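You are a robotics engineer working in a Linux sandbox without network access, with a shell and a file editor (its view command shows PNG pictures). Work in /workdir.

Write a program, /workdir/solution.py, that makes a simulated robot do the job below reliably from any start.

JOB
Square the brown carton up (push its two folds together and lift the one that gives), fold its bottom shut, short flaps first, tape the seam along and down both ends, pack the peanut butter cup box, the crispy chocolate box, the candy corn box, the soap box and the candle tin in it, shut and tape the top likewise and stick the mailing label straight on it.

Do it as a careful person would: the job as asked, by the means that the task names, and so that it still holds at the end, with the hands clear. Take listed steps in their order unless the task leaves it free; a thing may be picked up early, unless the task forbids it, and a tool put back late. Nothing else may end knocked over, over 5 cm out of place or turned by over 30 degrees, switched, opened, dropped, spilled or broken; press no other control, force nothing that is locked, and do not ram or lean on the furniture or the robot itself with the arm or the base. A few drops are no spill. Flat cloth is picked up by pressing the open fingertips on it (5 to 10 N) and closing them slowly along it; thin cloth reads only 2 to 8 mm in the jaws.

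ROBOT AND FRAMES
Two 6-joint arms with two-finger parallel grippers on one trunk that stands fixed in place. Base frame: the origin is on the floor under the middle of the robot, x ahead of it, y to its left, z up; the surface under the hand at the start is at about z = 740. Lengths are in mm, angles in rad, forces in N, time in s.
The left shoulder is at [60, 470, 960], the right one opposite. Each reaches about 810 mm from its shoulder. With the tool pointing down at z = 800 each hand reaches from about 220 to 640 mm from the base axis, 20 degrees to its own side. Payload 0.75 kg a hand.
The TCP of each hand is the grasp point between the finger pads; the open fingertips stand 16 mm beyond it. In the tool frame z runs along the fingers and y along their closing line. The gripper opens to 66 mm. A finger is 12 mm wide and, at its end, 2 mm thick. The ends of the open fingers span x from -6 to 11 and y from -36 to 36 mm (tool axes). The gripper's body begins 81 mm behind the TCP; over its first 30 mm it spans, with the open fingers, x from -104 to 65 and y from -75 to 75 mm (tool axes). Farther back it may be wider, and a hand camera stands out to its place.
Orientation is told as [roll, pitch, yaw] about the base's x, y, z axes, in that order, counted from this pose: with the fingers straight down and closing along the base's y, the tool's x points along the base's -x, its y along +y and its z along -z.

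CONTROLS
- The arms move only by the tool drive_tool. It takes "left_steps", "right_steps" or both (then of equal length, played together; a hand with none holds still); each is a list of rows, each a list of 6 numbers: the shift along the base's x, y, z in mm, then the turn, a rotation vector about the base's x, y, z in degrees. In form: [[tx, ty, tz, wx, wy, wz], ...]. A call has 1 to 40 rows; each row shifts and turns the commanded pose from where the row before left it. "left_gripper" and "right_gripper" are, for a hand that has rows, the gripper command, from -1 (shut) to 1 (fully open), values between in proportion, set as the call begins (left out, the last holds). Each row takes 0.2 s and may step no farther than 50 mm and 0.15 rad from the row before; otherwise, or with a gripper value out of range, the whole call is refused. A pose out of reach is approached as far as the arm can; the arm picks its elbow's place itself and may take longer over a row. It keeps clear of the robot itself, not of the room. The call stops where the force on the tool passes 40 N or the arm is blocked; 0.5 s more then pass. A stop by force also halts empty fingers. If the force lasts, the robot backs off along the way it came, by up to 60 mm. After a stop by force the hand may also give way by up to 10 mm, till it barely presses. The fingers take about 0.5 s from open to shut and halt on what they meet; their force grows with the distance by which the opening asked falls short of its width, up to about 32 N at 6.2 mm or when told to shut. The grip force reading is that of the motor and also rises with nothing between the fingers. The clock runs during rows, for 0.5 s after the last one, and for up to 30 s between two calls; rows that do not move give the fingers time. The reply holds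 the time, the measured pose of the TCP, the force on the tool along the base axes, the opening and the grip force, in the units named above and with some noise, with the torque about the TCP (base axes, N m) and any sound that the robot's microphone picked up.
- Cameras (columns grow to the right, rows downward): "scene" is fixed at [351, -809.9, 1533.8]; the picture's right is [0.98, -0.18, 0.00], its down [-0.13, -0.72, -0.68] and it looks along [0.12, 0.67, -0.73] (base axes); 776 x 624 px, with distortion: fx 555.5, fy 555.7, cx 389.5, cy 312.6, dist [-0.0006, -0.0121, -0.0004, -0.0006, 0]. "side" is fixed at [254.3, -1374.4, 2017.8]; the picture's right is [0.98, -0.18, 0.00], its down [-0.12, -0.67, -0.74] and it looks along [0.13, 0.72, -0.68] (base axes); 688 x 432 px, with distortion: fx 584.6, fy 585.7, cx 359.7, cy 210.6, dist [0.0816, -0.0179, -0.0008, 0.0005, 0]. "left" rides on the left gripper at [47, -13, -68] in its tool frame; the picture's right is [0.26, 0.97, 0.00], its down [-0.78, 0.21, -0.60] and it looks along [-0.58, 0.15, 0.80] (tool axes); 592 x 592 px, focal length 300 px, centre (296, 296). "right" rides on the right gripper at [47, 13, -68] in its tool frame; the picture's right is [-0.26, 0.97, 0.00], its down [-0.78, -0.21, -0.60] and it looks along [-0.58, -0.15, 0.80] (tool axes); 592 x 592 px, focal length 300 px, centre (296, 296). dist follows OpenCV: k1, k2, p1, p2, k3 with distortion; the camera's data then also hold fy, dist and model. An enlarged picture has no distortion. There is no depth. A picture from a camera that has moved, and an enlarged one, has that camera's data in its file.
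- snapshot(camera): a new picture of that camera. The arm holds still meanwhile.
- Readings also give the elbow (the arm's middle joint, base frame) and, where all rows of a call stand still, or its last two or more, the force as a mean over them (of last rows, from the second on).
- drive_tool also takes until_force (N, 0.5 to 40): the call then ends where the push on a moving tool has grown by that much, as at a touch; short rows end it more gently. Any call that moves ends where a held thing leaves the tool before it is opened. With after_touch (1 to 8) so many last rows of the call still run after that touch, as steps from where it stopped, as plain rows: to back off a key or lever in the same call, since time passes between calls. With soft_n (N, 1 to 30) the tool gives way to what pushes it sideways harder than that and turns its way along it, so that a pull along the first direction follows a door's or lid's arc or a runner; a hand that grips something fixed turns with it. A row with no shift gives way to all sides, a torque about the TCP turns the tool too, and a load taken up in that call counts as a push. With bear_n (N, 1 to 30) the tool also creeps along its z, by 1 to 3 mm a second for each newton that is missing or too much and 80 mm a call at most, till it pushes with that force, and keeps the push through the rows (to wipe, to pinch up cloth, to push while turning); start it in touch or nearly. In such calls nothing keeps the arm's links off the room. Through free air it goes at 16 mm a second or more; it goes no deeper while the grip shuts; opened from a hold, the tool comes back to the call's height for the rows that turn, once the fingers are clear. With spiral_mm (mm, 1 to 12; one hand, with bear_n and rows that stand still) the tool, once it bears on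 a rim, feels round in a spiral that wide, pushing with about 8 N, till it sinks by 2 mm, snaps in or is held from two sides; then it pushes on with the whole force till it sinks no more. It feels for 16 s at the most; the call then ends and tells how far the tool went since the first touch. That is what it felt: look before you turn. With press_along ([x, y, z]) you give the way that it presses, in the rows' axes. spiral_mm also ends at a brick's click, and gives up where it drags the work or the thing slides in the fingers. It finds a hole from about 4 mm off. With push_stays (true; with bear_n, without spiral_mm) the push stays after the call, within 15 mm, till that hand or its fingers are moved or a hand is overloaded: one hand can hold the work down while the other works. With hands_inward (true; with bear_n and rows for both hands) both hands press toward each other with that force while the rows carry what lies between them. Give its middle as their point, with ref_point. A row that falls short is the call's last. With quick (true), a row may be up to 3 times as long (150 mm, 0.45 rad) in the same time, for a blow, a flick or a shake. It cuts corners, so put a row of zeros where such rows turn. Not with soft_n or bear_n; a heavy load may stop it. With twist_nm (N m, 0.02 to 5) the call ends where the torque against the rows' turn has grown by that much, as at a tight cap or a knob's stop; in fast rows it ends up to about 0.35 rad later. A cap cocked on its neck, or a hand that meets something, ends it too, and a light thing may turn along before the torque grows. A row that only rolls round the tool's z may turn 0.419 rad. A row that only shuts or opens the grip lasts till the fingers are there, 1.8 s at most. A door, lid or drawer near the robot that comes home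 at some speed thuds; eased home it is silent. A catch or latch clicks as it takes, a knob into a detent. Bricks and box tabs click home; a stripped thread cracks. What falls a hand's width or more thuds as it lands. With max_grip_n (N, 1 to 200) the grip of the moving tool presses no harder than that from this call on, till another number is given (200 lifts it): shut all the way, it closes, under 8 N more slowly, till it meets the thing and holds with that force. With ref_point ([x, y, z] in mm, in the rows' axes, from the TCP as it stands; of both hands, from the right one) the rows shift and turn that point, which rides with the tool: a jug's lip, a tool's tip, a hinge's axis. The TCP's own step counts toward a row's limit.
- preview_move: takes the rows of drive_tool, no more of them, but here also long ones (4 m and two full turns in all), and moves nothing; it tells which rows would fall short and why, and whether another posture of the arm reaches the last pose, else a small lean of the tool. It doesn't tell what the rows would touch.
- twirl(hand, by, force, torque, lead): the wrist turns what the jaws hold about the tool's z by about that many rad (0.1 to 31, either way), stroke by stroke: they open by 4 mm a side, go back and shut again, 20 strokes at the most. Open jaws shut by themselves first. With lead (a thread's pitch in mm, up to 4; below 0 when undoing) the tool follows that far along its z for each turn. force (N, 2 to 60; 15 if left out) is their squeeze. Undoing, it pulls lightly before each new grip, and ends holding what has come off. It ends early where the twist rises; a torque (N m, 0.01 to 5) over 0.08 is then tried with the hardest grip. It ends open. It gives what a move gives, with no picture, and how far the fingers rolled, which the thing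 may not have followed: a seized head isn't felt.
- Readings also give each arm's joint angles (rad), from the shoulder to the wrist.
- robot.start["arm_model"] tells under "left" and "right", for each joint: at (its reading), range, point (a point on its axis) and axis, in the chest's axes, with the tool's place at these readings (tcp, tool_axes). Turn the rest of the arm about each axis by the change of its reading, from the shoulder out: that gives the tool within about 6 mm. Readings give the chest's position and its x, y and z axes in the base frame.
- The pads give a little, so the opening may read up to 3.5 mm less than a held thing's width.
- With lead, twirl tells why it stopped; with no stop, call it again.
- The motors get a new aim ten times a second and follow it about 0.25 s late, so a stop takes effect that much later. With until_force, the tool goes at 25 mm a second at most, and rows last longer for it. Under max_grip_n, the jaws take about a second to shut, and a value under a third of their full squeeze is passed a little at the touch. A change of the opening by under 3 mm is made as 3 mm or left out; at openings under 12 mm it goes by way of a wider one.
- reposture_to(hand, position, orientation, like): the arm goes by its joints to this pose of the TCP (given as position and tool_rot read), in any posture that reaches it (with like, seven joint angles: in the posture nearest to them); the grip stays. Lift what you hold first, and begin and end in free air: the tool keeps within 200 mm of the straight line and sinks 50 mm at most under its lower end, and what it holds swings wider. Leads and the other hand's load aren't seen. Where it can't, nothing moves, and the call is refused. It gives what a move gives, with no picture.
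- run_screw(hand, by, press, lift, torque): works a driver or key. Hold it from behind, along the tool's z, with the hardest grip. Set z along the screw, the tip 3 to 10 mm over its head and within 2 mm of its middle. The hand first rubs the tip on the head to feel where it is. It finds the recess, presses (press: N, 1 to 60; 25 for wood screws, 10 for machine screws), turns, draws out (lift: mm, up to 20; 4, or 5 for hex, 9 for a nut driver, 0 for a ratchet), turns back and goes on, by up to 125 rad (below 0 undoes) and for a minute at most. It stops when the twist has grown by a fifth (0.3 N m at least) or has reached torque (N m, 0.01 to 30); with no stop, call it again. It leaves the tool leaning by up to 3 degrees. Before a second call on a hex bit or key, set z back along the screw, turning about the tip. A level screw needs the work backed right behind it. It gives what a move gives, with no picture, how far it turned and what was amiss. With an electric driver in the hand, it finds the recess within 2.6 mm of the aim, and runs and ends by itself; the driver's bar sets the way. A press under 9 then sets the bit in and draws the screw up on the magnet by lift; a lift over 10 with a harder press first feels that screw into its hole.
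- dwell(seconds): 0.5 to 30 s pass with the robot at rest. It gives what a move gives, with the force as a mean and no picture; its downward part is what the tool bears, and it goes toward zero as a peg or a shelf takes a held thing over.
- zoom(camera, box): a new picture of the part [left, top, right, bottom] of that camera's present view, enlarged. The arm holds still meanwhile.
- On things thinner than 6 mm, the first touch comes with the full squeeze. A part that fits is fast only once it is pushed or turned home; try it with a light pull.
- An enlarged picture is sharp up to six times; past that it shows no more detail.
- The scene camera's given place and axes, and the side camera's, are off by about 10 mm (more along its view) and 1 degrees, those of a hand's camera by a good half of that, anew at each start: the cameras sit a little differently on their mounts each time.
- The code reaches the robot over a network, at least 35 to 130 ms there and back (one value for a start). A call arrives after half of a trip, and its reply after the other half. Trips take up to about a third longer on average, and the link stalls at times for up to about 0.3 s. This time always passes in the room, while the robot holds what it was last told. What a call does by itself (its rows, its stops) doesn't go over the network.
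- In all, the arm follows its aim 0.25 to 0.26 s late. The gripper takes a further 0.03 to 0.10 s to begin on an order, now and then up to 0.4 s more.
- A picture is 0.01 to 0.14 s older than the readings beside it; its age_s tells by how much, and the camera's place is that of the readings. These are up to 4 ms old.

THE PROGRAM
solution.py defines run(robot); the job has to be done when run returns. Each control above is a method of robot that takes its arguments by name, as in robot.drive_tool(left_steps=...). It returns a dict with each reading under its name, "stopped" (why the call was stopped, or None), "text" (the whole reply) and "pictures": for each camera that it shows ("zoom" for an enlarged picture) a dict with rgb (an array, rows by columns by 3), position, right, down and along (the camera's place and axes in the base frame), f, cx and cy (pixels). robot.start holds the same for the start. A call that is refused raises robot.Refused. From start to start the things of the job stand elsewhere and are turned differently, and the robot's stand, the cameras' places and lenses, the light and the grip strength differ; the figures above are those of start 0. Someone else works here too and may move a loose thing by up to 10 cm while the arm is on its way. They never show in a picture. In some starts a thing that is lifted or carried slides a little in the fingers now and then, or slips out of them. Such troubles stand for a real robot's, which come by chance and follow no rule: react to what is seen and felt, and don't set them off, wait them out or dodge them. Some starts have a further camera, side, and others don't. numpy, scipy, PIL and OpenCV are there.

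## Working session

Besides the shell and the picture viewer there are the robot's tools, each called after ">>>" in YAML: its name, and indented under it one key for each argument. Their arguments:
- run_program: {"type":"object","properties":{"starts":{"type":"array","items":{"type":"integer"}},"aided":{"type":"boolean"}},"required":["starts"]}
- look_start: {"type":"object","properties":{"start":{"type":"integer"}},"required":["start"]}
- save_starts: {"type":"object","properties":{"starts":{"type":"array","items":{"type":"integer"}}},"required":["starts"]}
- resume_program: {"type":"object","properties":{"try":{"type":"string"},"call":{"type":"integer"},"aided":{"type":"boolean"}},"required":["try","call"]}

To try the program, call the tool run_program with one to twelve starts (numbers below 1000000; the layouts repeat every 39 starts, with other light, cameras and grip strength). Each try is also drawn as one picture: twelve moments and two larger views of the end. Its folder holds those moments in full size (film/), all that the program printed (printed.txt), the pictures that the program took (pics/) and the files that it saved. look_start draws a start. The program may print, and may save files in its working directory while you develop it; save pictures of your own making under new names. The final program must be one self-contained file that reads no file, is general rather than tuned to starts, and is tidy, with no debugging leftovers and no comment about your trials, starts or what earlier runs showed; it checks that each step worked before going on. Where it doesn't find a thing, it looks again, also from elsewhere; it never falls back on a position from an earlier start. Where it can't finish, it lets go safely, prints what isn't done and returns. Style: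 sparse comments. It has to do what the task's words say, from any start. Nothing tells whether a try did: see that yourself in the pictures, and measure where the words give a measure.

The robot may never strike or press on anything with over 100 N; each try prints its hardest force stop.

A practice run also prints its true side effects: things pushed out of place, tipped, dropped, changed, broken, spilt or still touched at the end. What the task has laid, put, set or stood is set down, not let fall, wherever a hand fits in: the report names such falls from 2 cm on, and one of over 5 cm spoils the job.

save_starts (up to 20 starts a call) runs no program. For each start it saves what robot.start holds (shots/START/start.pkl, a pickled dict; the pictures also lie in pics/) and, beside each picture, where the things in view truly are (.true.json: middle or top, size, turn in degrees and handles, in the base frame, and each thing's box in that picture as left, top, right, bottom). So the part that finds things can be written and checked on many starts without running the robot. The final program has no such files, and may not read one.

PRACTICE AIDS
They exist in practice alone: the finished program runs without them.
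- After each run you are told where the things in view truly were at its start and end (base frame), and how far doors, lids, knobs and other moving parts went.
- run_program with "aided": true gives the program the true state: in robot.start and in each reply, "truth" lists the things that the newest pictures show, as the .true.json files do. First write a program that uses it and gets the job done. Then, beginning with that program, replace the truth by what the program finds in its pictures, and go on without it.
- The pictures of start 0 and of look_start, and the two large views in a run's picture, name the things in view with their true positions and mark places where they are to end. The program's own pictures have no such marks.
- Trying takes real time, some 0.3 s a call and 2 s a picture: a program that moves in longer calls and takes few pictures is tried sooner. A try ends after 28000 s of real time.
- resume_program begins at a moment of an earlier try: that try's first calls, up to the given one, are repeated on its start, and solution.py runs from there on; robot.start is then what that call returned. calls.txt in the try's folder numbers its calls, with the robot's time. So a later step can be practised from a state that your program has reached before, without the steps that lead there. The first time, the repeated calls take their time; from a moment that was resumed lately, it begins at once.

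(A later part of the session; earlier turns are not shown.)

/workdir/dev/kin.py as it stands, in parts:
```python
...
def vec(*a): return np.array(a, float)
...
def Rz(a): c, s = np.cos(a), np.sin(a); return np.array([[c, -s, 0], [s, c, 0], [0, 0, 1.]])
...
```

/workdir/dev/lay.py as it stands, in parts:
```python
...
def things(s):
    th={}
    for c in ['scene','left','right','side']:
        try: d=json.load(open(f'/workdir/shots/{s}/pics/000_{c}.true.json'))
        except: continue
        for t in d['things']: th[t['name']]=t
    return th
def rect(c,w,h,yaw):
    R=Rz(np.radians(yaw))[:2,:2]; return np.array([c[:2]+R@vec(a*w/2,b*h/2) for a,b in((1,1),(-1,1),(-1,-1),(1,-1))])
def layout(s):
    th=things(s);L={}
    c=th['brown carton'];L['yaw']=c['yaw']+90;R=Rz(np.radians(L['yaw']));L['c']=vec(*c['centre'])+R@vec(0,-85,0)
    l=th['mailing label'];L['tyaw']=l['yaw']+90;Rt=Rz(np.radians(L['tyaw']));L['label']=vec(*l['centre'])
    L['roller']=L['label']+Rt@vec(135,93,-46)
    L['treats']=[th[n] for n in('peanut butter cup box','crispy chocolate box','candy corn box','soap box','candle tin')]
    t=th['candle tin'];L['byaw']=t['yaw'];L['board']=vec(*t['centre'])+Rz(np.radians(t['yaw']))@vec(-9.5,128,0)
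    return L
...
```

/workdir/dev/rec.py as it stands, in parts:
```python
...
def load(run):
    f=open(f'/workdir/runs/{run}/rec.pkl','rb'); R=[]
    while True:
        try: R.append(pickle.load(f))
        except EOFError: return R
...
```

```bash
cd /workdir; cat dev/lay.py; cat dev/off.py; python3 - <<'E'
import sys; sys.path.insert(0,'/workdir/dev')
import lay, json
T=lay.things(16)
for k,v in T.items(): print(k,{a:b for a,b in v.items() if a not in('name','box')})
E
```

```text
import sys; sys.path.insert(0,'/workdir/dev')
import json,numpy as np,cv2
from kin import *
def things(s):
    th={}
    for c in ['scene','left','right','side']:
        try: d=json.load(open(f'/workdir/shots/{s}/pics/000_{c}.true.json'))
        except: continue
        for t in d['things']: th[t['name']]=t
    return th
def rect(c,w,h,yaw):
    R=Rz(np.radians(yaw))[:2,:2]; return np.array([c[:2]+R@vec(a*w/2,b*h/2) for a,b in((1,1),(-1,1),(-1,-1),(1,-1))])
def layout(s):
    th=things(s);L={}
    c=th['brown carton'];L['yaw']=c['yaw']+90;R=Rz(np.radians(L['yaw']));L['c']=vec(*c['centre'])+R@vec(0,-85,0)
    l=th['mailing label'];L['tyaw']=l['yaw']+90;Rt=Rz(np.radians(L['tyaw']));L['label']=vec(*l['centre'])
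    L['roller']=L['label']+Rt@vec(135,93,-46)
    L['treats']=[th[n] for n in('peanut butter cup box','crispy chocolate box','candy corn box','soap box','candle tin')]
    t=th['candle tin'];L['byaw']=t['yaw'];L['board']=vec(*t['centre'])+Rz(np.radians(t['yaw']))@vec(-9.5,128,0)
    return L
if __name__=='__main__':
    ims=[]
    for s in range(39):
        L=layout(s);im=np.full((150,270,3),255,np.uint8);P=lambda p:np.array([(680-np.asarray(p)[...,1])/5,(860-np.asarray(p)[...,0])/5]).T.astype(np.int32)
        Rt=Rz(np.radians(L['tyaw']))
        cv2.fillPoly(im,[P(rect(L['label']+Rt@vec(-5,74,0),330,280,L['tyaw']))],(200,200,200))
        cv2.fillPoly(im,[P(rect(L['board'],200,320,L['byaw']))],(200,230,230))
        cv2.polylines(im,[P(rect(L['c'],274,410,L['yaw']))],1,(0,80,160))
        cv2.polylines(im,[P(rect(L['c'],101,410,L['yaw']))],1,(0,80,160))
        roll=L['roller']+Rt@vec(-109,58,0)
        cv2.circle(im,tuple(P(roll)),11,(0,128,255),-1);cv2.line(im,tuple(P(L['roller']+Rt@vec(-167,33,0))),tuple(P(L['roller']+Rt@vec(-294,33,0))),0,4)
        cv2.fillPoly(im,[P(rect(L['label']+Rt@vec(26,0,0),118,120,L['tyaw']))],(90,90,90))
        for t in L['treats']: cv2.fillPoly(im,[P(rect(vec(*t['centre']),*t['size'][:2],t['yaw']))],(0,160,0))
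        for y in(470,-470): cv2.circle(im,tuple(P(vec(60,y))),118,(255,150,150),1)
        cv2.putText(im,str(s),(2,12),0,0.45,(0,0,255));ims.append(im)
        R=Rz(np.radians(L['yaw']));fr=L['c']+R@vec(0,-205,0);fl=L['c']+R@vec(0,205,0)
        dt=min(-cv2.pointPolygonTest(rect(vec(*t['centre']),*t['size'][:2],t['yaw']).astype(np.float32),tuple(fl[:2]),True) for t in L['treats'])
        db=-cv2.pointPolygonTest(rect(L['board'],200,320,L['byaw']).astype(np.float32),tuple(fl[:2]),True)
        dk=-cv2.pointPolygonTest(rect(L['label']+Rt@vec(-5,74,0),330,280,L['tyaw']).astype(np.float32),tuple(fr[:2]),True)
        print(s,'roll %.0f tb %.0f treat %.0f brd %.0f;'%(np.linalg.norm((fr-roll)[:2])-54,dk,dt,db),end=' ')
    ims+=[ims[0]*0]*3
    cv2.imwrite('/workdir/v/a.png',np.vstack([np.hstack(ims[i:i+7]) for i in range(0,42,7)]))
import sys,os; sys.path.insert(0,'/workdir/dev'); os.makedirs('/tmp/o',exist_ok=True); os.chdir('/tmp/o')
from bot import *
import glob,json
def loadcal(D):
    views=pickle.load(open(D+'/calviews.pkl','rb'));cal=solve_calibration(views)
    for v in views: v.C,v.R=hand_camera(v.hand,v.q,cal[v.hand])
    return views,cal
def ortho(v,z,x0,x1,y0,y1,k=1.0,grid=50):
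    xs=np.arange(x0,x1,1/k);ys=np.arange(y1,y0,-1/k);Xg,Yg=np.meshgrid(xs,ys)
    uv=v.project(np.dstack([Xg,Yg,np.full_like(Xg,z)])).astype(np.float32)
    im=cv2.remap(v.rgb[:,:,::-1].copy(),uv[...,0],uv[...,1],cv2.INTER_CUBIC)
    if grid:
      for x in range(int(np.ceil(x0/grid))*grid,int(x1),grid):
        for y in range(int(np.ceil(y0/grid))*grid,int(y1),grid): cv2.circle(im,(int((x-x0)*k),int((y1-y)*k)),1,(0,255,0),-1)
        cv2.putText(im,str(x),(int((x-x0)*k)-10,10),0,0.35,(0,255,0),1)
      for y in range(int(np.ceil(y0/grid))*grid,int(y1),grid): cv2.putText(im,str(y),(0,int((y1-y)*k)+4),0,0.35,(0,255,0),1)
    return im
brown carton {'centre': [439.0, 75.0, 742.0], 'size': [240.0, 101.0, 4.0], 'yaw': -90.0, 'tilt': 0, 'foot_top_z': [740.0, 743.0]}
peanut butter cup box {'centre': [611.0, 437.0, 760.0], 'size': [110.0, 52.0, 28.0], 'yaw': -6.0, 'tilt': 0, 'foot_top_z': [746.0, 774.0]}
brown carton inside {'top': [394.0, 75.0, 828.0], 'size': [228.0, 158.0], 'yaw': -90.0}
crispy chocolate box {'centre': [601.0, 345.0, 759.0], 'size': [105.0, 50.0, 26.0], 'yaw': -4.0, 'tilt': 0, 'foot_top_z': [746.0, 772.0]}
candy corn box {'centre': [477.0, 452.0, 761.0], 'size': [85.0, 50.0, 30.0], 'yaw': -9.0, 'tilt': 0, 'foot_top_z': [746.0, 776.0]}
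soap box {'centre': [472.0, 359.0, 761.0], 'size': [75.0, 50.0, 30.0], 'yaw': -6.0, 'tilt': 0, 'foot_top_z': [746.0, 776.0]}
candle tin {'centre': [384.0, 408.0, 764.0], 'size': [54.0, 54.0, 36.0], 'yaw': -96.0, 'tilt': 0, 'foot_top_z': [746.0, 782.0]}
mailing label {'centre': [464.0, -469.0, 821.0], 'size': [76.0, 114.0, 0.0], 'yaw': -90.0, 'tilt': 0, 'foot_top_z': [820.0, 822.0]}
brown carton back bottom flap {'centre': [345.0, -95.0, 752.0], 'handles': [[310.0, -134.0, 752.0]], 'moves': 'turns', 'axis': [0.0, -1.0, 0.0], 'pivot': [388.0, -95.0, 752.0], 'now': 0.0, 'shut_open': [90.0, 0.0]}
brown carton front bottom flap {'centre': [345.0, 75.0, 742.0], 'handles': [[310.0, 114.0, 742.0]], 'moves': 'turns', 'axis': [0.0, 1.0, 0.0], 'pivot': [388.0, 75.0, 742.0], 'now': 0.0, 'shut_open': [90.0, 0.0]}
brown carton left bottom flap {'centre': [349.0, 110.0, 749.0], 'handles': [[314.0, 83.0, 750.0]], 'moves': 'turns', 'axis': [0.0, -1.0, 0.03], 'pivot': [392.0, 110.0, 749.0], 'now': 0.0, 'shut_open': [90.0, 0.0]}
brown carton back wall {'centre': [439.0, -95.0, 752.0], 'moves': 'turns', 'axis': [-1.0, 0.0, 0.0], 'pivot': [439.0, -215.0, 750.0], 'now': 178.0, 'shut_open': [90.0, 0.0]}
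brown carton right bottom flap {'centre': [349.0, -130.0, 745.0], 'handles': [[314.0, -103.0, 744.0]], 'moves': 'turns', 'axis': [0.0, 1.0, -0.03], 'pivot': [392.0, -130.0, 745.0], 'now': -0.0, 'shut_open': [90.0, 0.0]}
brown carton left wall {'centre': [439.0, 110.0, 749.0], 'moves': 'turns', 'axis': [-1.0, 0.0, 0.0], 'pivot': [439.0, 25.0, 750.0], 'now': 2.0, 'shut_open': [90.0, 0.0]}
brown carton right wall {'centre': [439.0, -130.0, 745.0], 'moves': 'turns', 'axis': [-1.0, 0.0, 0.0], 'pivot': [439.0, -45.0, 743.0], 'now': 2.0, 'shut_open': [90.0, 0.0]}
brown carton back top flap {'centre': [533.0, -95.0, 752.0], 'handles': [[568.0, -95.0, 752.0]], 'moves': 'turns', 'axis': [0.0, 1.0, 0.0], 'pivot': [490.0, -95.0, 752.0], 'now': 0.0, 'shut_open': [90.0, 0.0]}
```

View /workdir/shots/16/pics/000_scene.png

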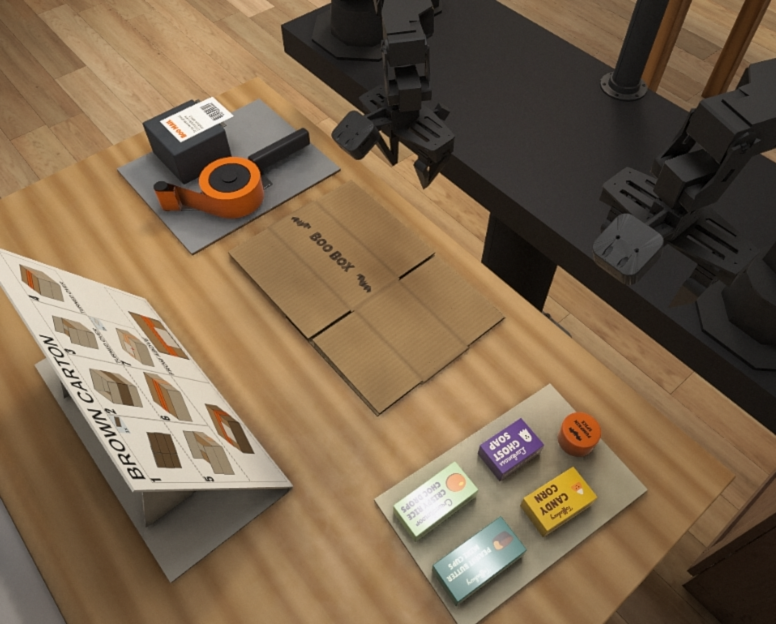

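```bash
cd /workdir; python3 - <<'E'
import sys; sys.path.insert(0,'/workdir/dev')
from lay import *
np.set_printoptions(precision=0,suppress=True,linewidth=200)
import os,pickle
for s in range(39):
    L=layout(s); Rt=Rz(np.radians(L['tyaw'])); e=L['label']+Rt@vec(-199,469,0); n=Rt@X
    ex=lambda y: e[0]-(y-e[1])*n[1]/n[0]
    tb=L['label']+Rt@vec(-5,74+140,0)
    B=rect(L['board'],200,320,L['byaw'])
    st=pickle.load(open(f'shots/{s}/start.pkl','rb'))
    print(s,'flat',L['c'][:2],'%4.0f'%L['yaw'],'| edge x@0 %4.0f yaw %3.0f'%(ex(0),L['tyaw']),'| toolboard edge',tb[:2],'| roller',L['roller'][:2],'label',L['label'][:2],'| treat board ymin %4.0f'%B[:,1].min(),'|',list(st['pictures']),np.array(st['pictures']['scene']['position']))
E
python3 dev/lay.py >/dev/null
```

```text
0 flat [445. -61.]  -16 | edge x@0  322 yaw  -6 | toolboard edge [ 482. -331.] | roller [ 609. -466.] label [ 465. -544.] | treat board ymin  198 | ['scene', 'right', 'left', 'side'] [ 351. -810. 1534.]
1 flat [417.  20.]   16 | edge x@0  249 yaw  -1 | toolboard edge [ 440. -213.] | roller [ 578. -336.] label [ 441. -427.] | treat board ymin  337 | ['scene', 'right', 'left', 'side'] [ 523. -696. 1534.]
2 flat [424. -82.]  -12 | edge x@0  183 yaw  11 | toolboard edge [ 444. -328.] | roller [ 605. -420.] label [ 490. -537.] | treat board ymin  176 | ['scene', 'right', 'left', 'side'] [-270.  726. 1786.]
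3 flat [450.  -0.]   -7 | edge x@0  268 yaw   2 | toolboard edge [ 470. -205.] | roller [ 614. -321.] label [ 482. -419.] | treat board ymin  278 | ['scene', 'right', 'left', 'side'] [ 194. -670. 1566.]
4 flat [389.  40.]    0 | edge x@0  215 yaw   0 | toolboard edge [ 409. -205.] | roller [ 549. -326.] label [ 414. -419.] | treat board ymin  264 | ['scene', 'right', 'left', 'side'] [ 211. -599. 1617.]
5 flat [395.  83.]   15 | edge x@0  235 yaw  -3 | toolboard edge [ 420. -171.] | roller [ 554. -299.] label [ 414. -385.] | treat board ymin  337 | ['scene', 'right', 'left', 'side'] [  89.  545. 1677.]
6 flat [479. -48.]   -3 | edge x@0  368 yaw  -8 | toolboard edge [ 528. -257.] | roller [ 650. -397.] label [ 503. -470.] | treat board ymin  221 | ['scene', 'right', 'left', 'side'] [  80. -802. 1894.]
7 flat [422. -36.]    9 | edge x@0  218 yaw   4 | toolboard edge [ 432. -280.] | roller [ 580. -391.] label [ 452. -493.] | treat board ymin  207 | ['scene', 'right', 'left', 'side'] [ 592. -594. 1689.]
8 flat [346.  17.]  -11 | edge x@0  254 yaw  -5 | toolboard edge [ 432. -198.] | roller [ 561. -331.] label [ 418. -412.] | treat board ymin  267 | ['scene', 'right', 'left', 'side'] [-237. -440. 1948.]
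9 flat [411.  14.]  -20 | edge x@0  151 yaw  17 | toolboard edge [ 435. -264.] | roller [ 604. -339.] label [ 502. -467.] | treat board ymin  240 | ['scene', 'right', 'left', 'side'] [ 778.  660. 1525.]
10 flat [394. -32.]   -5 | edge x@0  261 yaw   2 | toolboard edge [ 465. -273.] | roller [ 609. -389.] label [ 477. -487.] | treat board ymin  206 | ['scene', 'right', 'left', 'side'] [ -44.  743. 1967.]
11 flat [488.  -8.]    2 | edge x@0  276 yaw  -3 | toolboard edge [ 455. -283.] | roller [ 589. -411.] label [ 449. -497.] | treat board ymin  225 | ['scene', 'right', 'left', 'side'] [    9. -1089.  2199.]
12 flat [389.  34.]    8 | edge x@0  283 yaw -12 | toolboard edge [ 439. -203.] | roller [ 550. -350.] label [ 399. -413.] | treat board ymin  274 | ['scene', 'right', 'left', 'side'] [-244.  965. 2227.]
13 flat [456. -56.]  -10 | edge x@0  207 yaw   8 | toolboard edge [ 441. -275.] | roller [ 597. -375.] label [ 476. -486.] | treat board ymin  252 | ['scene', 'right', 'left', 'side'] [ 363. -726. 1604.]
14 flat [400. -34.]    9 | edge x@0  304 yaw  -5 | toolboard edge [ 476. -269.] | roller [ 605. -402.] label [ 462. -483.] | treat board ymin  272 | ['scene', 'right', 'left', 'side'] [-332. -720. 1840.]
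15 flat [423.  21.]   14 | edge x@0  215 yaw   8 | toolboard edge [ 439. -204.] | roller [ 595. -304.] label [ 474. -415.] | treat board ymin  299 | ['scene', 'right', 'left', 'side'] [ 102. -716. 1978.]
16 flat [439. -10.]    0 | edge x@0  265 yaw   0 | toolboard edge [ 459. -255.] | roller [ 599. -376.] label [ 464. -469.] | treat board ymin  288 | ['scene', 'right', 'left', 'side'] [ 832.  518. 1604.]
17 flat [389. -10.]    0 | edge x@0  215 yaw   0 | toolboard edge [ 409. -255.] | roller [ 549. -376.] label [ 414. -469.] | treat board ymin  227 | ['scene', 'right', 'left', 'side'] [ 821.  635. 1517.]
18 flat [419. -10.]    8 | edge x@0  226 yaw   5 | toolboard edge [ 442. -246.] | roller [ 592. -355.] label [ 466. -459.] | treat board ymin  224 | ['scene', 'right', 'left', 'side'] [  55.  449. 1624.]
19 flat [329.  27.]   -7 | edge x@0  184 yaw   9 | toolboard edge [ 416. -221.] | roller [ 573. -319.] label [ 454. -432.] | treat board ymin  269 | ['scene', 'right', 'left', 'side'] [ -84.  676. 1962.]
20 flat [469. -71.]   -3 | edge x@0  301 yaw  -5 | toolboard edge [ 466. -338.] | roller [ 595. -471.] label [ 452. -552.] | treat board ymin  201 | ['scene', 'right', 'left', 'side'] [ 437.  820. 1455.]
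21 flat [387.  63.]   24 | edge x@0  267 yaw  -8 | toolboard edge [ 432. -220.] | roller [ 554. -360.] label [ 407. -433.] | treat board ymin  315 | ['scene', 'right', 'left', 'side'] [ 269.  900. 1400.]
22 flat [394.  32.]  -30 | edge x@0  226 yaw   1 | toolboard edge [ 424. -214.] | roller [ 566. -333.] label [ 433. -428.] | treat board ymin  351 | ['scene', 'right', 'left', 'side'] [ -36. -865. 1890.]
23 flat [462. -39.]   -2 | edge x@0  250 yaw   2 | toolboard edge [ 453. -247.] | roller [ 597. -363.] label [ 465. -461.] | treat board ymin  260 | ['scene', 'right', 'left', 'side'] [ -26.  679. 2010.]
24 flat [439. -10.]    0 | edge x@0  265 yaw   0 | toolboard edge [ 459. -255.] | roller [ 599. -376.] label [ 464. -469.] | treat board ymin  210 | ['scene', 'right', 'left', 'side'] [-122.  553. 2001.]
25 flat [412. -45.]   14 | edge x@0  270 yaw  -3 | toolboard edge [ 450. -260.] | roller [ 584. -388.] label [ 444. -474.] | treat board ymin  218 | ['scene', 'right', 'left', 'side'] [-535.  763. 2169.]
26 flat [442.  79.]    5 | edge x@0  233 yaw  -4 | toolboard edge [ 417. -144.] | roller [ 548. -275.] label [ 407. -358.] | treat board ymin  337 | ['scene', 'right', 'left', 'side'] [-299. -601. 1793.]
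27 flat [430.  14.]  -26 | edge x@0  212 yaw   8 | toolboard edge [ 444. -257.] | roller [ 600. -357.] label [ 479. -468.] | treat board ymin  288 | ['scene', 'right', 'left', 'side'] [ 209.  564. 1676.]
28 flat [372. 131.]   -7 | edge x@0  225 yaw   2 | toolboard edge [ 423. -102.] | roller [ 567. -218.] label [ 435. -316.] | treat board ymin  377 | ['scene', 'right', 'left', 'side'] [ 182.  811. 1565.]
29 flat [439. -10.]    0 | edge x@0  265 yaw   0 | toolboard edge [ 459. -255.] | roller [ 599. -376.] label [ 464. -469.] | treat board ymin  209 | ['scene', 'right', 'left', 'side'] [ 139. -672. 1549.]
30 flat [439. -10.]    0 | edge x@0  265 yaw   0 | toolboard edge [ 459. -255.] | roller [ 599. -376.] label [ 464. -469.] | treat board ymin  254 | ['scene', 'right', 'left', 'side'] [-269.  824. 2266.]
31 flat [432.  28.]   -6 | edge x@0  243 yaw   2 | toolboard edge [ 446. -232.] | roller [ 590. -348.] label [ 458. -446.] | treat board ymin  279 | ['scene', 'right', 'left', 'side'] [  -7.  544. 1578.]
32 flat [435. -57.]  -11 | edge x@0  242 yaw  -2 | toolboard edge [ 426. -277.] | roller [ 562. -403.] label [ 424. -491.] | treat board ymin  206 | ['scene', 'right', 'left', 'side'] [-348.  782. 2284.]
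33 flat [400. -12.]  -22 | edge x@0  287 yaw -11 | toolboard edge [ 436. -251.] | roller [ 550. -396.] label [ 400. -462.] | treat board ymin  306 | ['scene', 'right', 'left', 'side'] [ -62. -390. 1767.]
34 flat [399.  73.]   24 | edge x@0  183 yaw  10 | toolboard edge [ 406. -149.] | roller [ 565. -244.] label [ 448. -359.] | treat board ymin  345 | ['scene', 'right', 'left', 'side'] [ 244. -554. 1620.]
35 flat [489.  90.]    0 | edge x@0  315 yaw   0 | toolboard edge [ 509. -155.] | roller [ 649. -276.] label [ 514. -369.] | treat board ymin  331 | ['scene', 'right', 'left', 'side'] [  44.  880. 1393.]
36 flat [389. 140.]    0 | edge x@0  215 yaw   0 | toolboard edge [ 409. -105.] | roller [ 549. -226.] label [ 414. -319.] | treat board ymin  418 | ['scene', 'right', 'left', 'side'] [  25. -316. 1688.]
37 flat [389.  40.]    0 | edge x@0  215 yaw   0 | toolboard edge [ 409. -205.] | roller [ 549. -326.] label [ 414. -419.] | treat board ymin  331 | ['scene', 'right', 'left', 'side'] [ 819. -584. 1518.]
38 flat [413. -48.]   15 | edge x@0  221 yaw   6 | toolboard edge [ 444. -261.] | roller [ 596. -366.] label [ 471. -473.] | treat board ymin  219 | ['scene', 'right', 'left', 'side'] [  93. -762. 1416.]
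```

View /workdir/v/a.png

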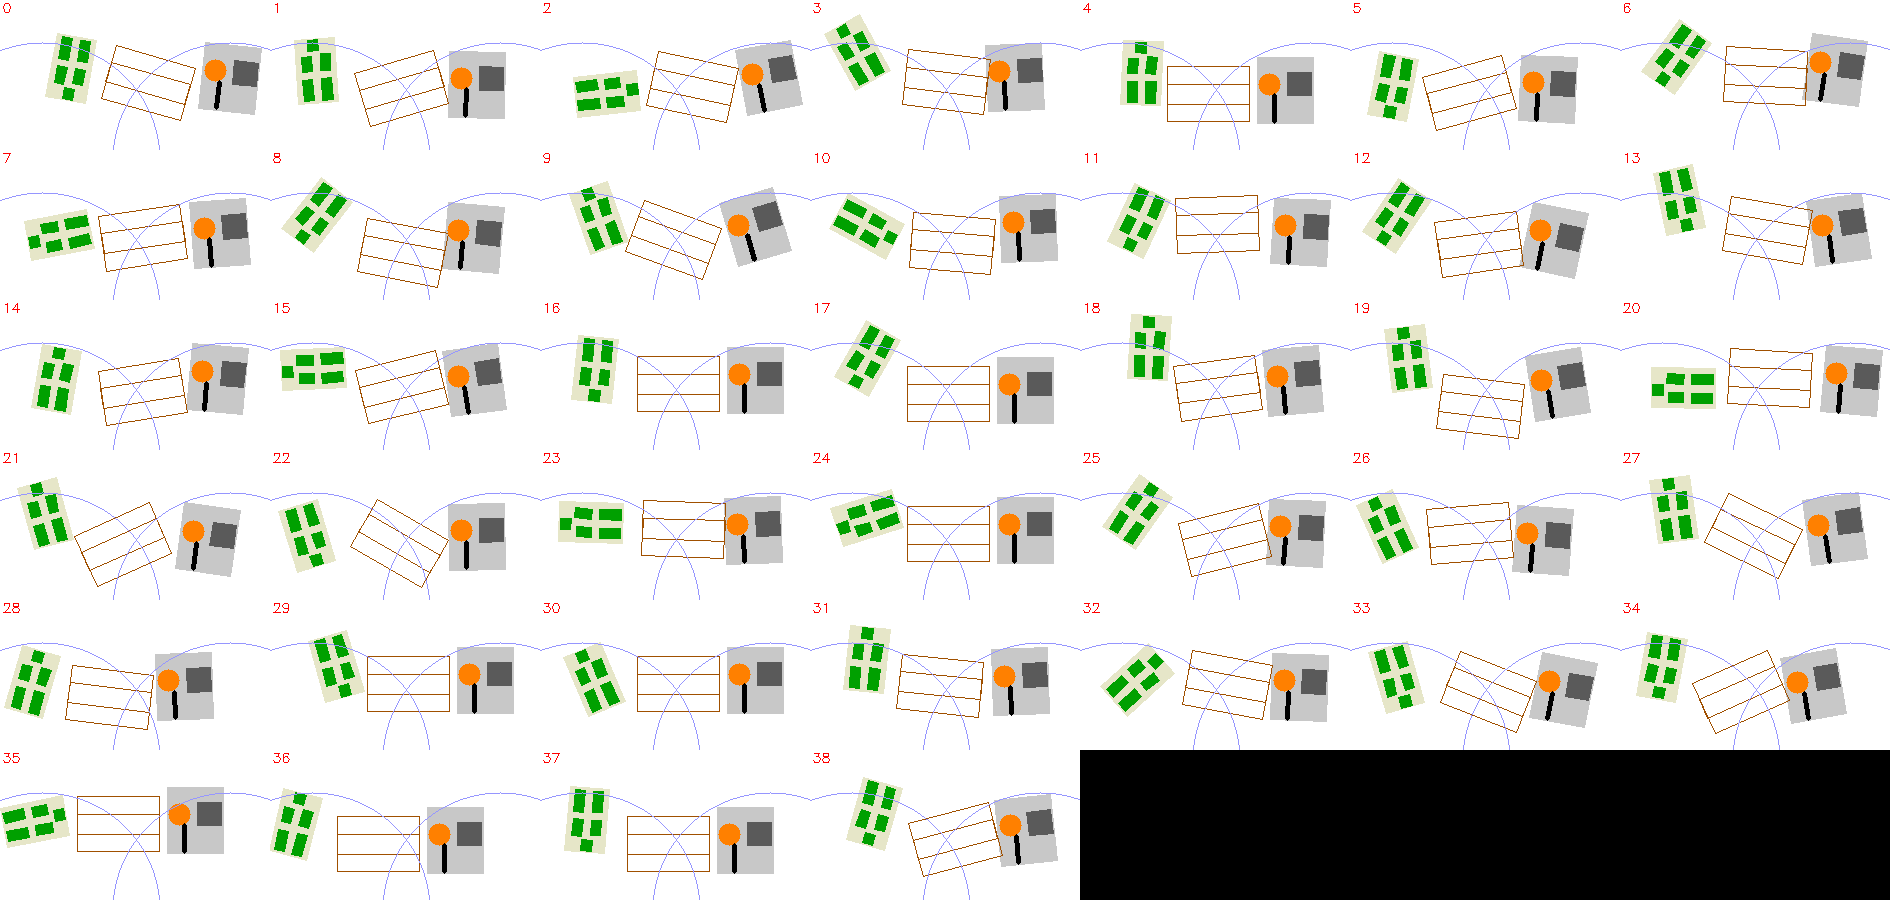

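```bash
cd /workdir/runs; for r in 023 026 027 028 029 032 036 039; do echo "=== $r"; tail -n +3 ${r}_start16/solution.py; done
```

```text
=== 023
def run(robot):
    b=Bot(robot,'019_start16',40)
    c=vec(458,77,828); F=frame(2); u=F@Y; w=-F@X; R=np.column_stack([u,w,np.cross(u,w)]); log(R)
    R[:,2]=-Z
    at=(133-16,-10)
    P=pinch(c,R,28,at,out=45)
    up={h:(P[h][0]+vec(0,SIDE[h]*20,130),P[h][1]) for h in HANDS}
    b.swing(**up,left_gripper=0,right_gripper=0); b.go(**P); b.settle(*HANDS); b.status('pre'); b.peek('pre',at=(400,70,830),r=250)
    b.go(**pinch(c,R,28,at),speed=10); b.status('in')
    b.send({h:[b.cmd[h]]*2 for h in HANDS},left_gripper=-1,right_gripper=-1); b.status('shut'); b.peek('shut',at=(400,70,830),r=250)
    b.go(**pinch(c+30*Z,R,28,at),speed=10); b.status('lift'); b.peek('lift',at=(400,70,830),r=250)
    b.go(**pinch(c+50*Z,R,28,at),speed=10); b.status('lift'); b.tr()
    b.go(**pinch(c+30*Z,R,28,at),speed=10); b.status('down'); b.tr()
    c1=vec(380,0,877+12); path=[]
    for t in np.linspace(0,1,13)[1:]:
        a=90*t; Rt=rot(Z,-2*t)@rot(u,a)@R; h=137*np.sin(rad(a))+88*np.cos(rad(a))
        p=c+(c1-c)*t; p[2]=740+h+15
        path.append(pinch(p,Rt,28,at))
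    b.follow(**both(path[:6])); b.status('half'); b.peek('half',at=(400,30,880),r=280)
    b.follow(**both(path[6:])); b.status('turned'); b.peek('turned',at=(400,30,880),r=280)
    b.go(**pinch(vec(380,0,876),Rt,28,at),speed=6); b.status('set'); b.peek('set',at=(400,30,880),r=280)
    b.send({h:[b.cmd[h]]*2 for h in HANDS},left_gripper=0,right_gripper=0); b.status('open')
    b.go(**pinch(vec(380,0,876),Rt,5,at,out=40),speed=10); b.status('free'); b.peek('free',at=(400,30,880),r=280)
=== 026
def run(robot):
    b=Bot(robot,'024_start16',77)
    c=vec(373,6,876); F=frame(-1); hz=923
    b.settle(*HANDS)
    b.follow(**short_arc(c,F,hz,50,90)); b.settle(*HANDS,axes=X,tol=3); b.follow(**short_arc(c,F,hz,90,140)); b.status('135'); b.grip('left',-.3,40); b.tr()
    b.follow(**short_arc(c,F,hz,135,60)); b.tr()
    b.go(**{h:(b.cmd[h][0]+vec(0,SIDE[h]*20,70),b.cmd[h][1]) for h in HANDS})
    b.go(**long_pinch(c,-1,997,out=45),left_gripper=0,right_gripper=0); b.settle(*HANDS); b.status('pre')
    b.go(**long_pinch(c,-1,997),speed=10); b.send({h:[b.cmd[h]]*2 for h in HANDS},left_gripper=-1,right_gripper=-1); b.status('shut'); b.peek('shut',at=(400,0,900),r=250)
    c1=vec(410,-20,876)
    b.follow(**both([long_pinch(c,-1,1007)]+[long_pinch(c+(c1-c)*f,-1+61*f,1007) for f in np.linspace(0,1,9)[1:]]+[long_pinch(c1,60,996)]),speed=12); b.status('yawed'); b.peek('yawed',at=(400,0,900),r=250)
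    b.send({h:[b.cmd[h]]*2 for h in HANDS},left_gripper=0,right_gripper=0)
    b.go(**long_pinch(c1,60,997,out=45)); b.tr()
    n,t=axes(60); A=long_arc(c1,60,927,0,8)
    b.go(**{h:(A[h][0][0]+SIDE[h]*n*25+Z*55,A[h][0][1]) for h in HANDS},left_gripper=1,right_gripper=1)
    b.go(**{h:(A[h][0][0]+SIDE[h]*n*20,A[h][0][1]) for h in HANDS}); b.settle(*HANDS)
    b.follow(**long_arc(c1,60,927,0,45)); b.status('45'); b.peek('45',at=(400,0,900),r=250)
    b.follow(**long_arc(c1,60,927,45,90)); b.status('90'); b.peek('90',at=(400,0,900),r=250)
    b.follow(**long_arc(c1,60,927,90,90,sink=6)); b.status('sink'); b.grip('left',1,40); b.grip('left',1,30); b.tr()
    b.follow(**long_arc(c1,60,927,90,30)); b.status('30'); b.peek('30',at=(400,0,900),r=250)
=== 027
def run(robot):
    b=Bot(robot,'024_start16',77)
    c=vec(373,6,876); F=frame(-1); hz=923
    b.settle(*HANDS)
    for top,waits in ((133,(20,30,30)),(150,(10,20)),(165,(10,))):
      for w in waits:
        b.follow(**short_arc(c,F,hz,60,90)); b.settle(*HANDS,axes=X,tol=3); b.follow(**short_arc(c,F,hz,90,top)); b.status(f'{top} {w}')
        robot.dwell(seconds=w); b.n+=1; b.tr()
        b.follow(**short_arc(c,F,hz,top,60)); b.tr()
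    b.go(**{h:(b.cmd[h][0]+vec(0,SIDE[h]*120,110),b.cmd[h][1]) for h in HANDS})
    out=[]
    for pose in ((420,200,1020),(480,300,880)):
      b.swing(**{h:(vec(*pose)*(1,SIDE[h],1),rot(X,-20*SIDE[h])@R0) for h in HANDS})
      for j in range(6):
        q0={h:ik(h,*b.raw[h],b.q(h)) for h in HANDS}
        for d in (50,60,50,40,30,20,10,0,10,20,30,50,0):
            a={}
            for h in HANDS:
                q=q0[h]-np.eye(6)[j]*d/1000; p,R=fk(h,q); p0,Ra=b.raw[h]
                row=np.r_[(p-p0).round(1),np.degrees(logr(R@Ra.T)).round(2)]; b.raw[h]=(p0+row[:3],rotv(np.radians(row[3:]))@Ra); a[h+'_steps']=[row.tolist()]
            b.r=robot.drive_tool(**a); q1={h:b.q(h) for h in HANDS}
            if d in(0,50): b.r=robot.dwell(seconds=1.5)
            out.append([(j,d,q1[h]-q0[h],b.q(h)-q0[h]) for h in HANDS])
    pickle.dump(out,open('dead.pkl','wb'))
=== 028
def run(robot):
    b=Bot(robot,'027_start16',118)
    c=vec(381,7,876)
    b.go(**long_pinch(c,-2,1000,out=45),left_gripper=0,right_gripper=0); b.status('pre'); b.settle(*HANDS); b.status('pre')
    b.go(**long_pinch(c,-2,1000),speed=10); b.status('in'); b.grips(-1); b.status('shut')
    c1=vec(410,-20,876)
    b.follow(**both([long_pinch(c,-2,1010)]+[long_pinch(c+(c1-c)*f,-2+62*f,1010) for f in np.linspace(0,1,9)[1:]]+[long_pinch(c1,60,999)]),speed=12,track=BLIND); b.status('yawed')
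    b.grips(0)
    b.go(**long_pinch(c1,60,997,out=45)); b.status('out'); b.tr()
    n,t=axes(60); A=long_arc(c1,60,927,0,8)
    b.go(**{h:(A[h][0][0]+SIDE[h]*n*25+Z*55,A[h][0][1]) for h in HANDS},left_gripper=1,right_gripper=1); b.status()
    b.go(**{h:(A[h][0][0]+SIDE[h]*n*20,A[h][0][1]) for h in HANDS}); b.status(); b.settle(*HANDS); b.status()
    b.follow(**long_arc(c1,60,927,0,45),track=[n,t]); b.status('45'); b.peek('45',at=(400,0,900),r=250)
    b.follow(**long_arc(c1,60,927,45,90),track=[n,t]); b.status('90'); b.peek('90',at=(400,0,900),r=250)
    b.follow(**long_arc(c1,60,927,90,90,sink=6),track=[n,t]); b.status('sink'); b.wait(12); b.tr()
    b.follow(**long_arc(c1,60,927,90,30)); b.status('30'); b.peek('30',at=(400,0,900),r=250)
=== 029
def run(robot):
    b=Bot(robot,'028_start16',139); b.watch=['black tape gun','C']
    c=vec(406,-9,0); psi=64; n,t=axes(psi)
    ro=vec(599,-376,775)
    Rg=rot(Y,-31)@R0
    g=ro+vec(-186,33,-3)
    RL=aim(-t*0.5-Z*0.866,y=n)
    b.go(**{h:(b.cmd[h][0]+Z*60+SIDE[h]*n*30,b.cmd[h][1]) for h in HANDS})
    b.swing(right=(g-Rg[:,2]*130,Rg),left=tip(c+60*t+1030*Z,RL)); b.status()
    b.go(right=(g-Rg[:,2]*60,Rg),left=tip(c+60*t+985*Z,RL)); b.settle(*HANDS); b.status()
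    b.go(left=tip(c+60*t+929*Z,RL,-5*Z),speed=6,track=[n,t]); b.status('straddle'); b.peek('straddle',at=(400,0,900),r=250)
    b.go(right=(g,Rg),speed=12); b.settle('right'); b.status('down')
    b.grip('right',-1,5); b.status('grip')
    p,R=b.pose('right'); b.mem['gun']=(R.T@(ro-p),R.T); b.mem['loadright']=(4.1,R.T@vec(60,15,0))
    b.shift('right',vec(0,0,120),speed=10); b.status('lift')
    A=c-123.5*t
    b.go(right=gunpose(b,A-70*t+875*Z,t,0),speed=15,turn=0.07); b.settle('right'); b.status('vert'); b.peek('vert',at=(520,-100,950),r=280)
    regun(b); b.mem['pointright']=b.mem['gun'][0]
    b.go(right=gunpose(b,A-35*t+870*Z,t,0),speed=8); b.settle('right'); b.status('near'); log(roller(b)); b.peek('near',at=(520,-100,950),r=280)
=== 032
def run(robot):
    b=Bot(robot,'029_start16',146); b.watch=['black tape gun','C']
    T=Taper(b,(406,-9),64); G,st,n,t,c=T.G,T.st,T.n,T.t,T.c
    ro=vec(599,-376,775)
    Rg=rot(Y,-38)@R0@Rz(np.pi)
    g=ro+vec(-184,33,-9)
    log(b.q('right').round(2).tolist())
    b.go(right=(vec(400,-343,920),R0))
    b.joints(right=[ik('right',g+Z*110,Rg)]); b.status('flipped'); log(b.q('right').round(2).tolist())
    b.go(right=(g+Z*45,Rg),speed=10); b.settle('right'); b.status('pre'); hp(b,'right')
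    b.go(right=(g,Rg),speed=8); b.settle('right'); b.status('down');  log(b.q('right').round(2).tolist())
    b.grip('right',-1,5); b.status('grip'); hp(b,'right'); b.peek('grip',at=(420,-340,820),r=200)
    p,R=b.pose('right'); b.mem['gun']=(R.T@(ro-p),R.T); b.mem['loadright']=(4.1,R.T@vec(60,15,0))
    b.shift('right',vec(0,0,140),speed=10); b.status('lift'); hp(b,'right'); b.peek('lift',at=(450,-340,900),r=200)
    q=ik('right',*G(-200,890,5)[:2])
    b.joints(right=[q],turn=.07); b.settle('right'); st('vert',r=280); log(b.q('right').round(2).tolist(),q.round(2).tolist()); hp(b,'right')
    regun(b); b.mem['pointright']=b.mem['gun'][0]; log(b.mem['gun'][1].round(3).tolist(),b.mem['gun'][0])
    b.go(right=G(-155,870,2),speed=8); b.settle('right'); st('near',r=200); hp(b,'left')
=== 036
def run(robot):
    b=Bot(robot,'035_start16',203); b.watch=['black tape gun','C']
    T=Taper(b,(401,-7),64); G,st,n,t,c,roll=T.G,T.st,T.n,T.t,T.c,T.roll
    b.go(left=(vec(380,260,1020),R0))
    ro=vec(599,-376,775)
    Rg=rot(Y,-41)@R0@Rz(np.pi)
    g=ro+vec(-184,33,-9)
    b.go(right=G(-60,970,10)[:2],speed=20)
    b.joints(right=[ik('right',g+Z*200,Rg)],turn=.07); b.mem.pop('pointright'); b.status('over')
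    b.go(right=(g+Z*50,Rg),speed=15); b.settle('right'); b.status('low'); b.tr()
    b.mem['loadright']=None
    b.go(right=(g+Z*1,Rg),speed=5,track=BLIND); b.status('down'); b.peek('down',at=(420,-340,820),r=200)
    b.grip('right',1,3); b.go(right=(g+Z*110,Rg),speed=15); b.tr()
    Rd=aim(vec(0.25,0,-1),x=vec(-1,0,0))
    b.joints(right=[ik('right',vec(420,-330,960),R0)])
    b.swing(right=eye('right',vec(540,-230,980),c-123*t+860*Z),left=eye('left',vec(290,190,980),c+123*t+860*Z)); hp(b,'right'); hp(b,'left')
=== 039
def run(robot):
    b=Bot(robot,'036_start16',218)
    c0=vec(401,-7,858); psi0=64
    for h in HANDS: b.mem.pop('point'+h,None)
    b.go(**{h:(b.cmd[h][0]+Z*110,b.cmd[h][1]) for h in HANDS})
    P=clamp3(c0+Z*130,psi0,0,out=70); log(P['left'][1][:,2],P['right'][1][:,2])
    for h in HANDS: b.repose(h,P[h]); b.status('re'); log(b.q(h), b.r['text'][:300])
    n,t=axes(psi0)
    b.go(**clamp3(c0,psi0,0,out=25)); b.settle(*HANDS)
    b.go(**clamp3(c0,psi0,0),speed=5,track=[t,Z])
    b.go(**clamp3(c0,psi0,0,force=6),track=[t,Z]); b.status('force'); b.peek('a',at=c0,r=300)
    c1=vec(400,10,935)
    b.go(**clamp3(c1,82,0,force=6),speed=10,turn=.04,track=BLIND); b.status('lift'); b.peek('b',at=c0,r=300)
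    b.follow(**both([clamp3(c1,82,a,force=6) for a in np.arange(5,91,5)]),track=BLIND); b.status('90'); b.peek('c',at=c0,r=300)
    b.follow(**both([clamp3(c1,82,a,force=6) for a in np.arange(95,181,5)]),track=BLIND); b.status('180'); b.peek('d',at=c0,r=300)
    c2=vec(400,10,812)
    b.go(**clamp3(c2+Z*20,82,180,force=6),speed=12,turn=.04,track=BLIND); b.status('low')
    b.go(**clamp3(c2-Z*4,82,180,force=6),speed=4,track=BLIND); b.status('down'); b.peek('e',at=c0,r=300)
    b.go(**clamp3(c2,82,180),track=BLIND); b.go(**clamp3(c2+Z*5,82,180,out=25),track=BLIND);b.go(**clamp3(c2+Z*150,82,180,out=50)); b.status('free'); b.peek('f',at=c0,r=300)
```

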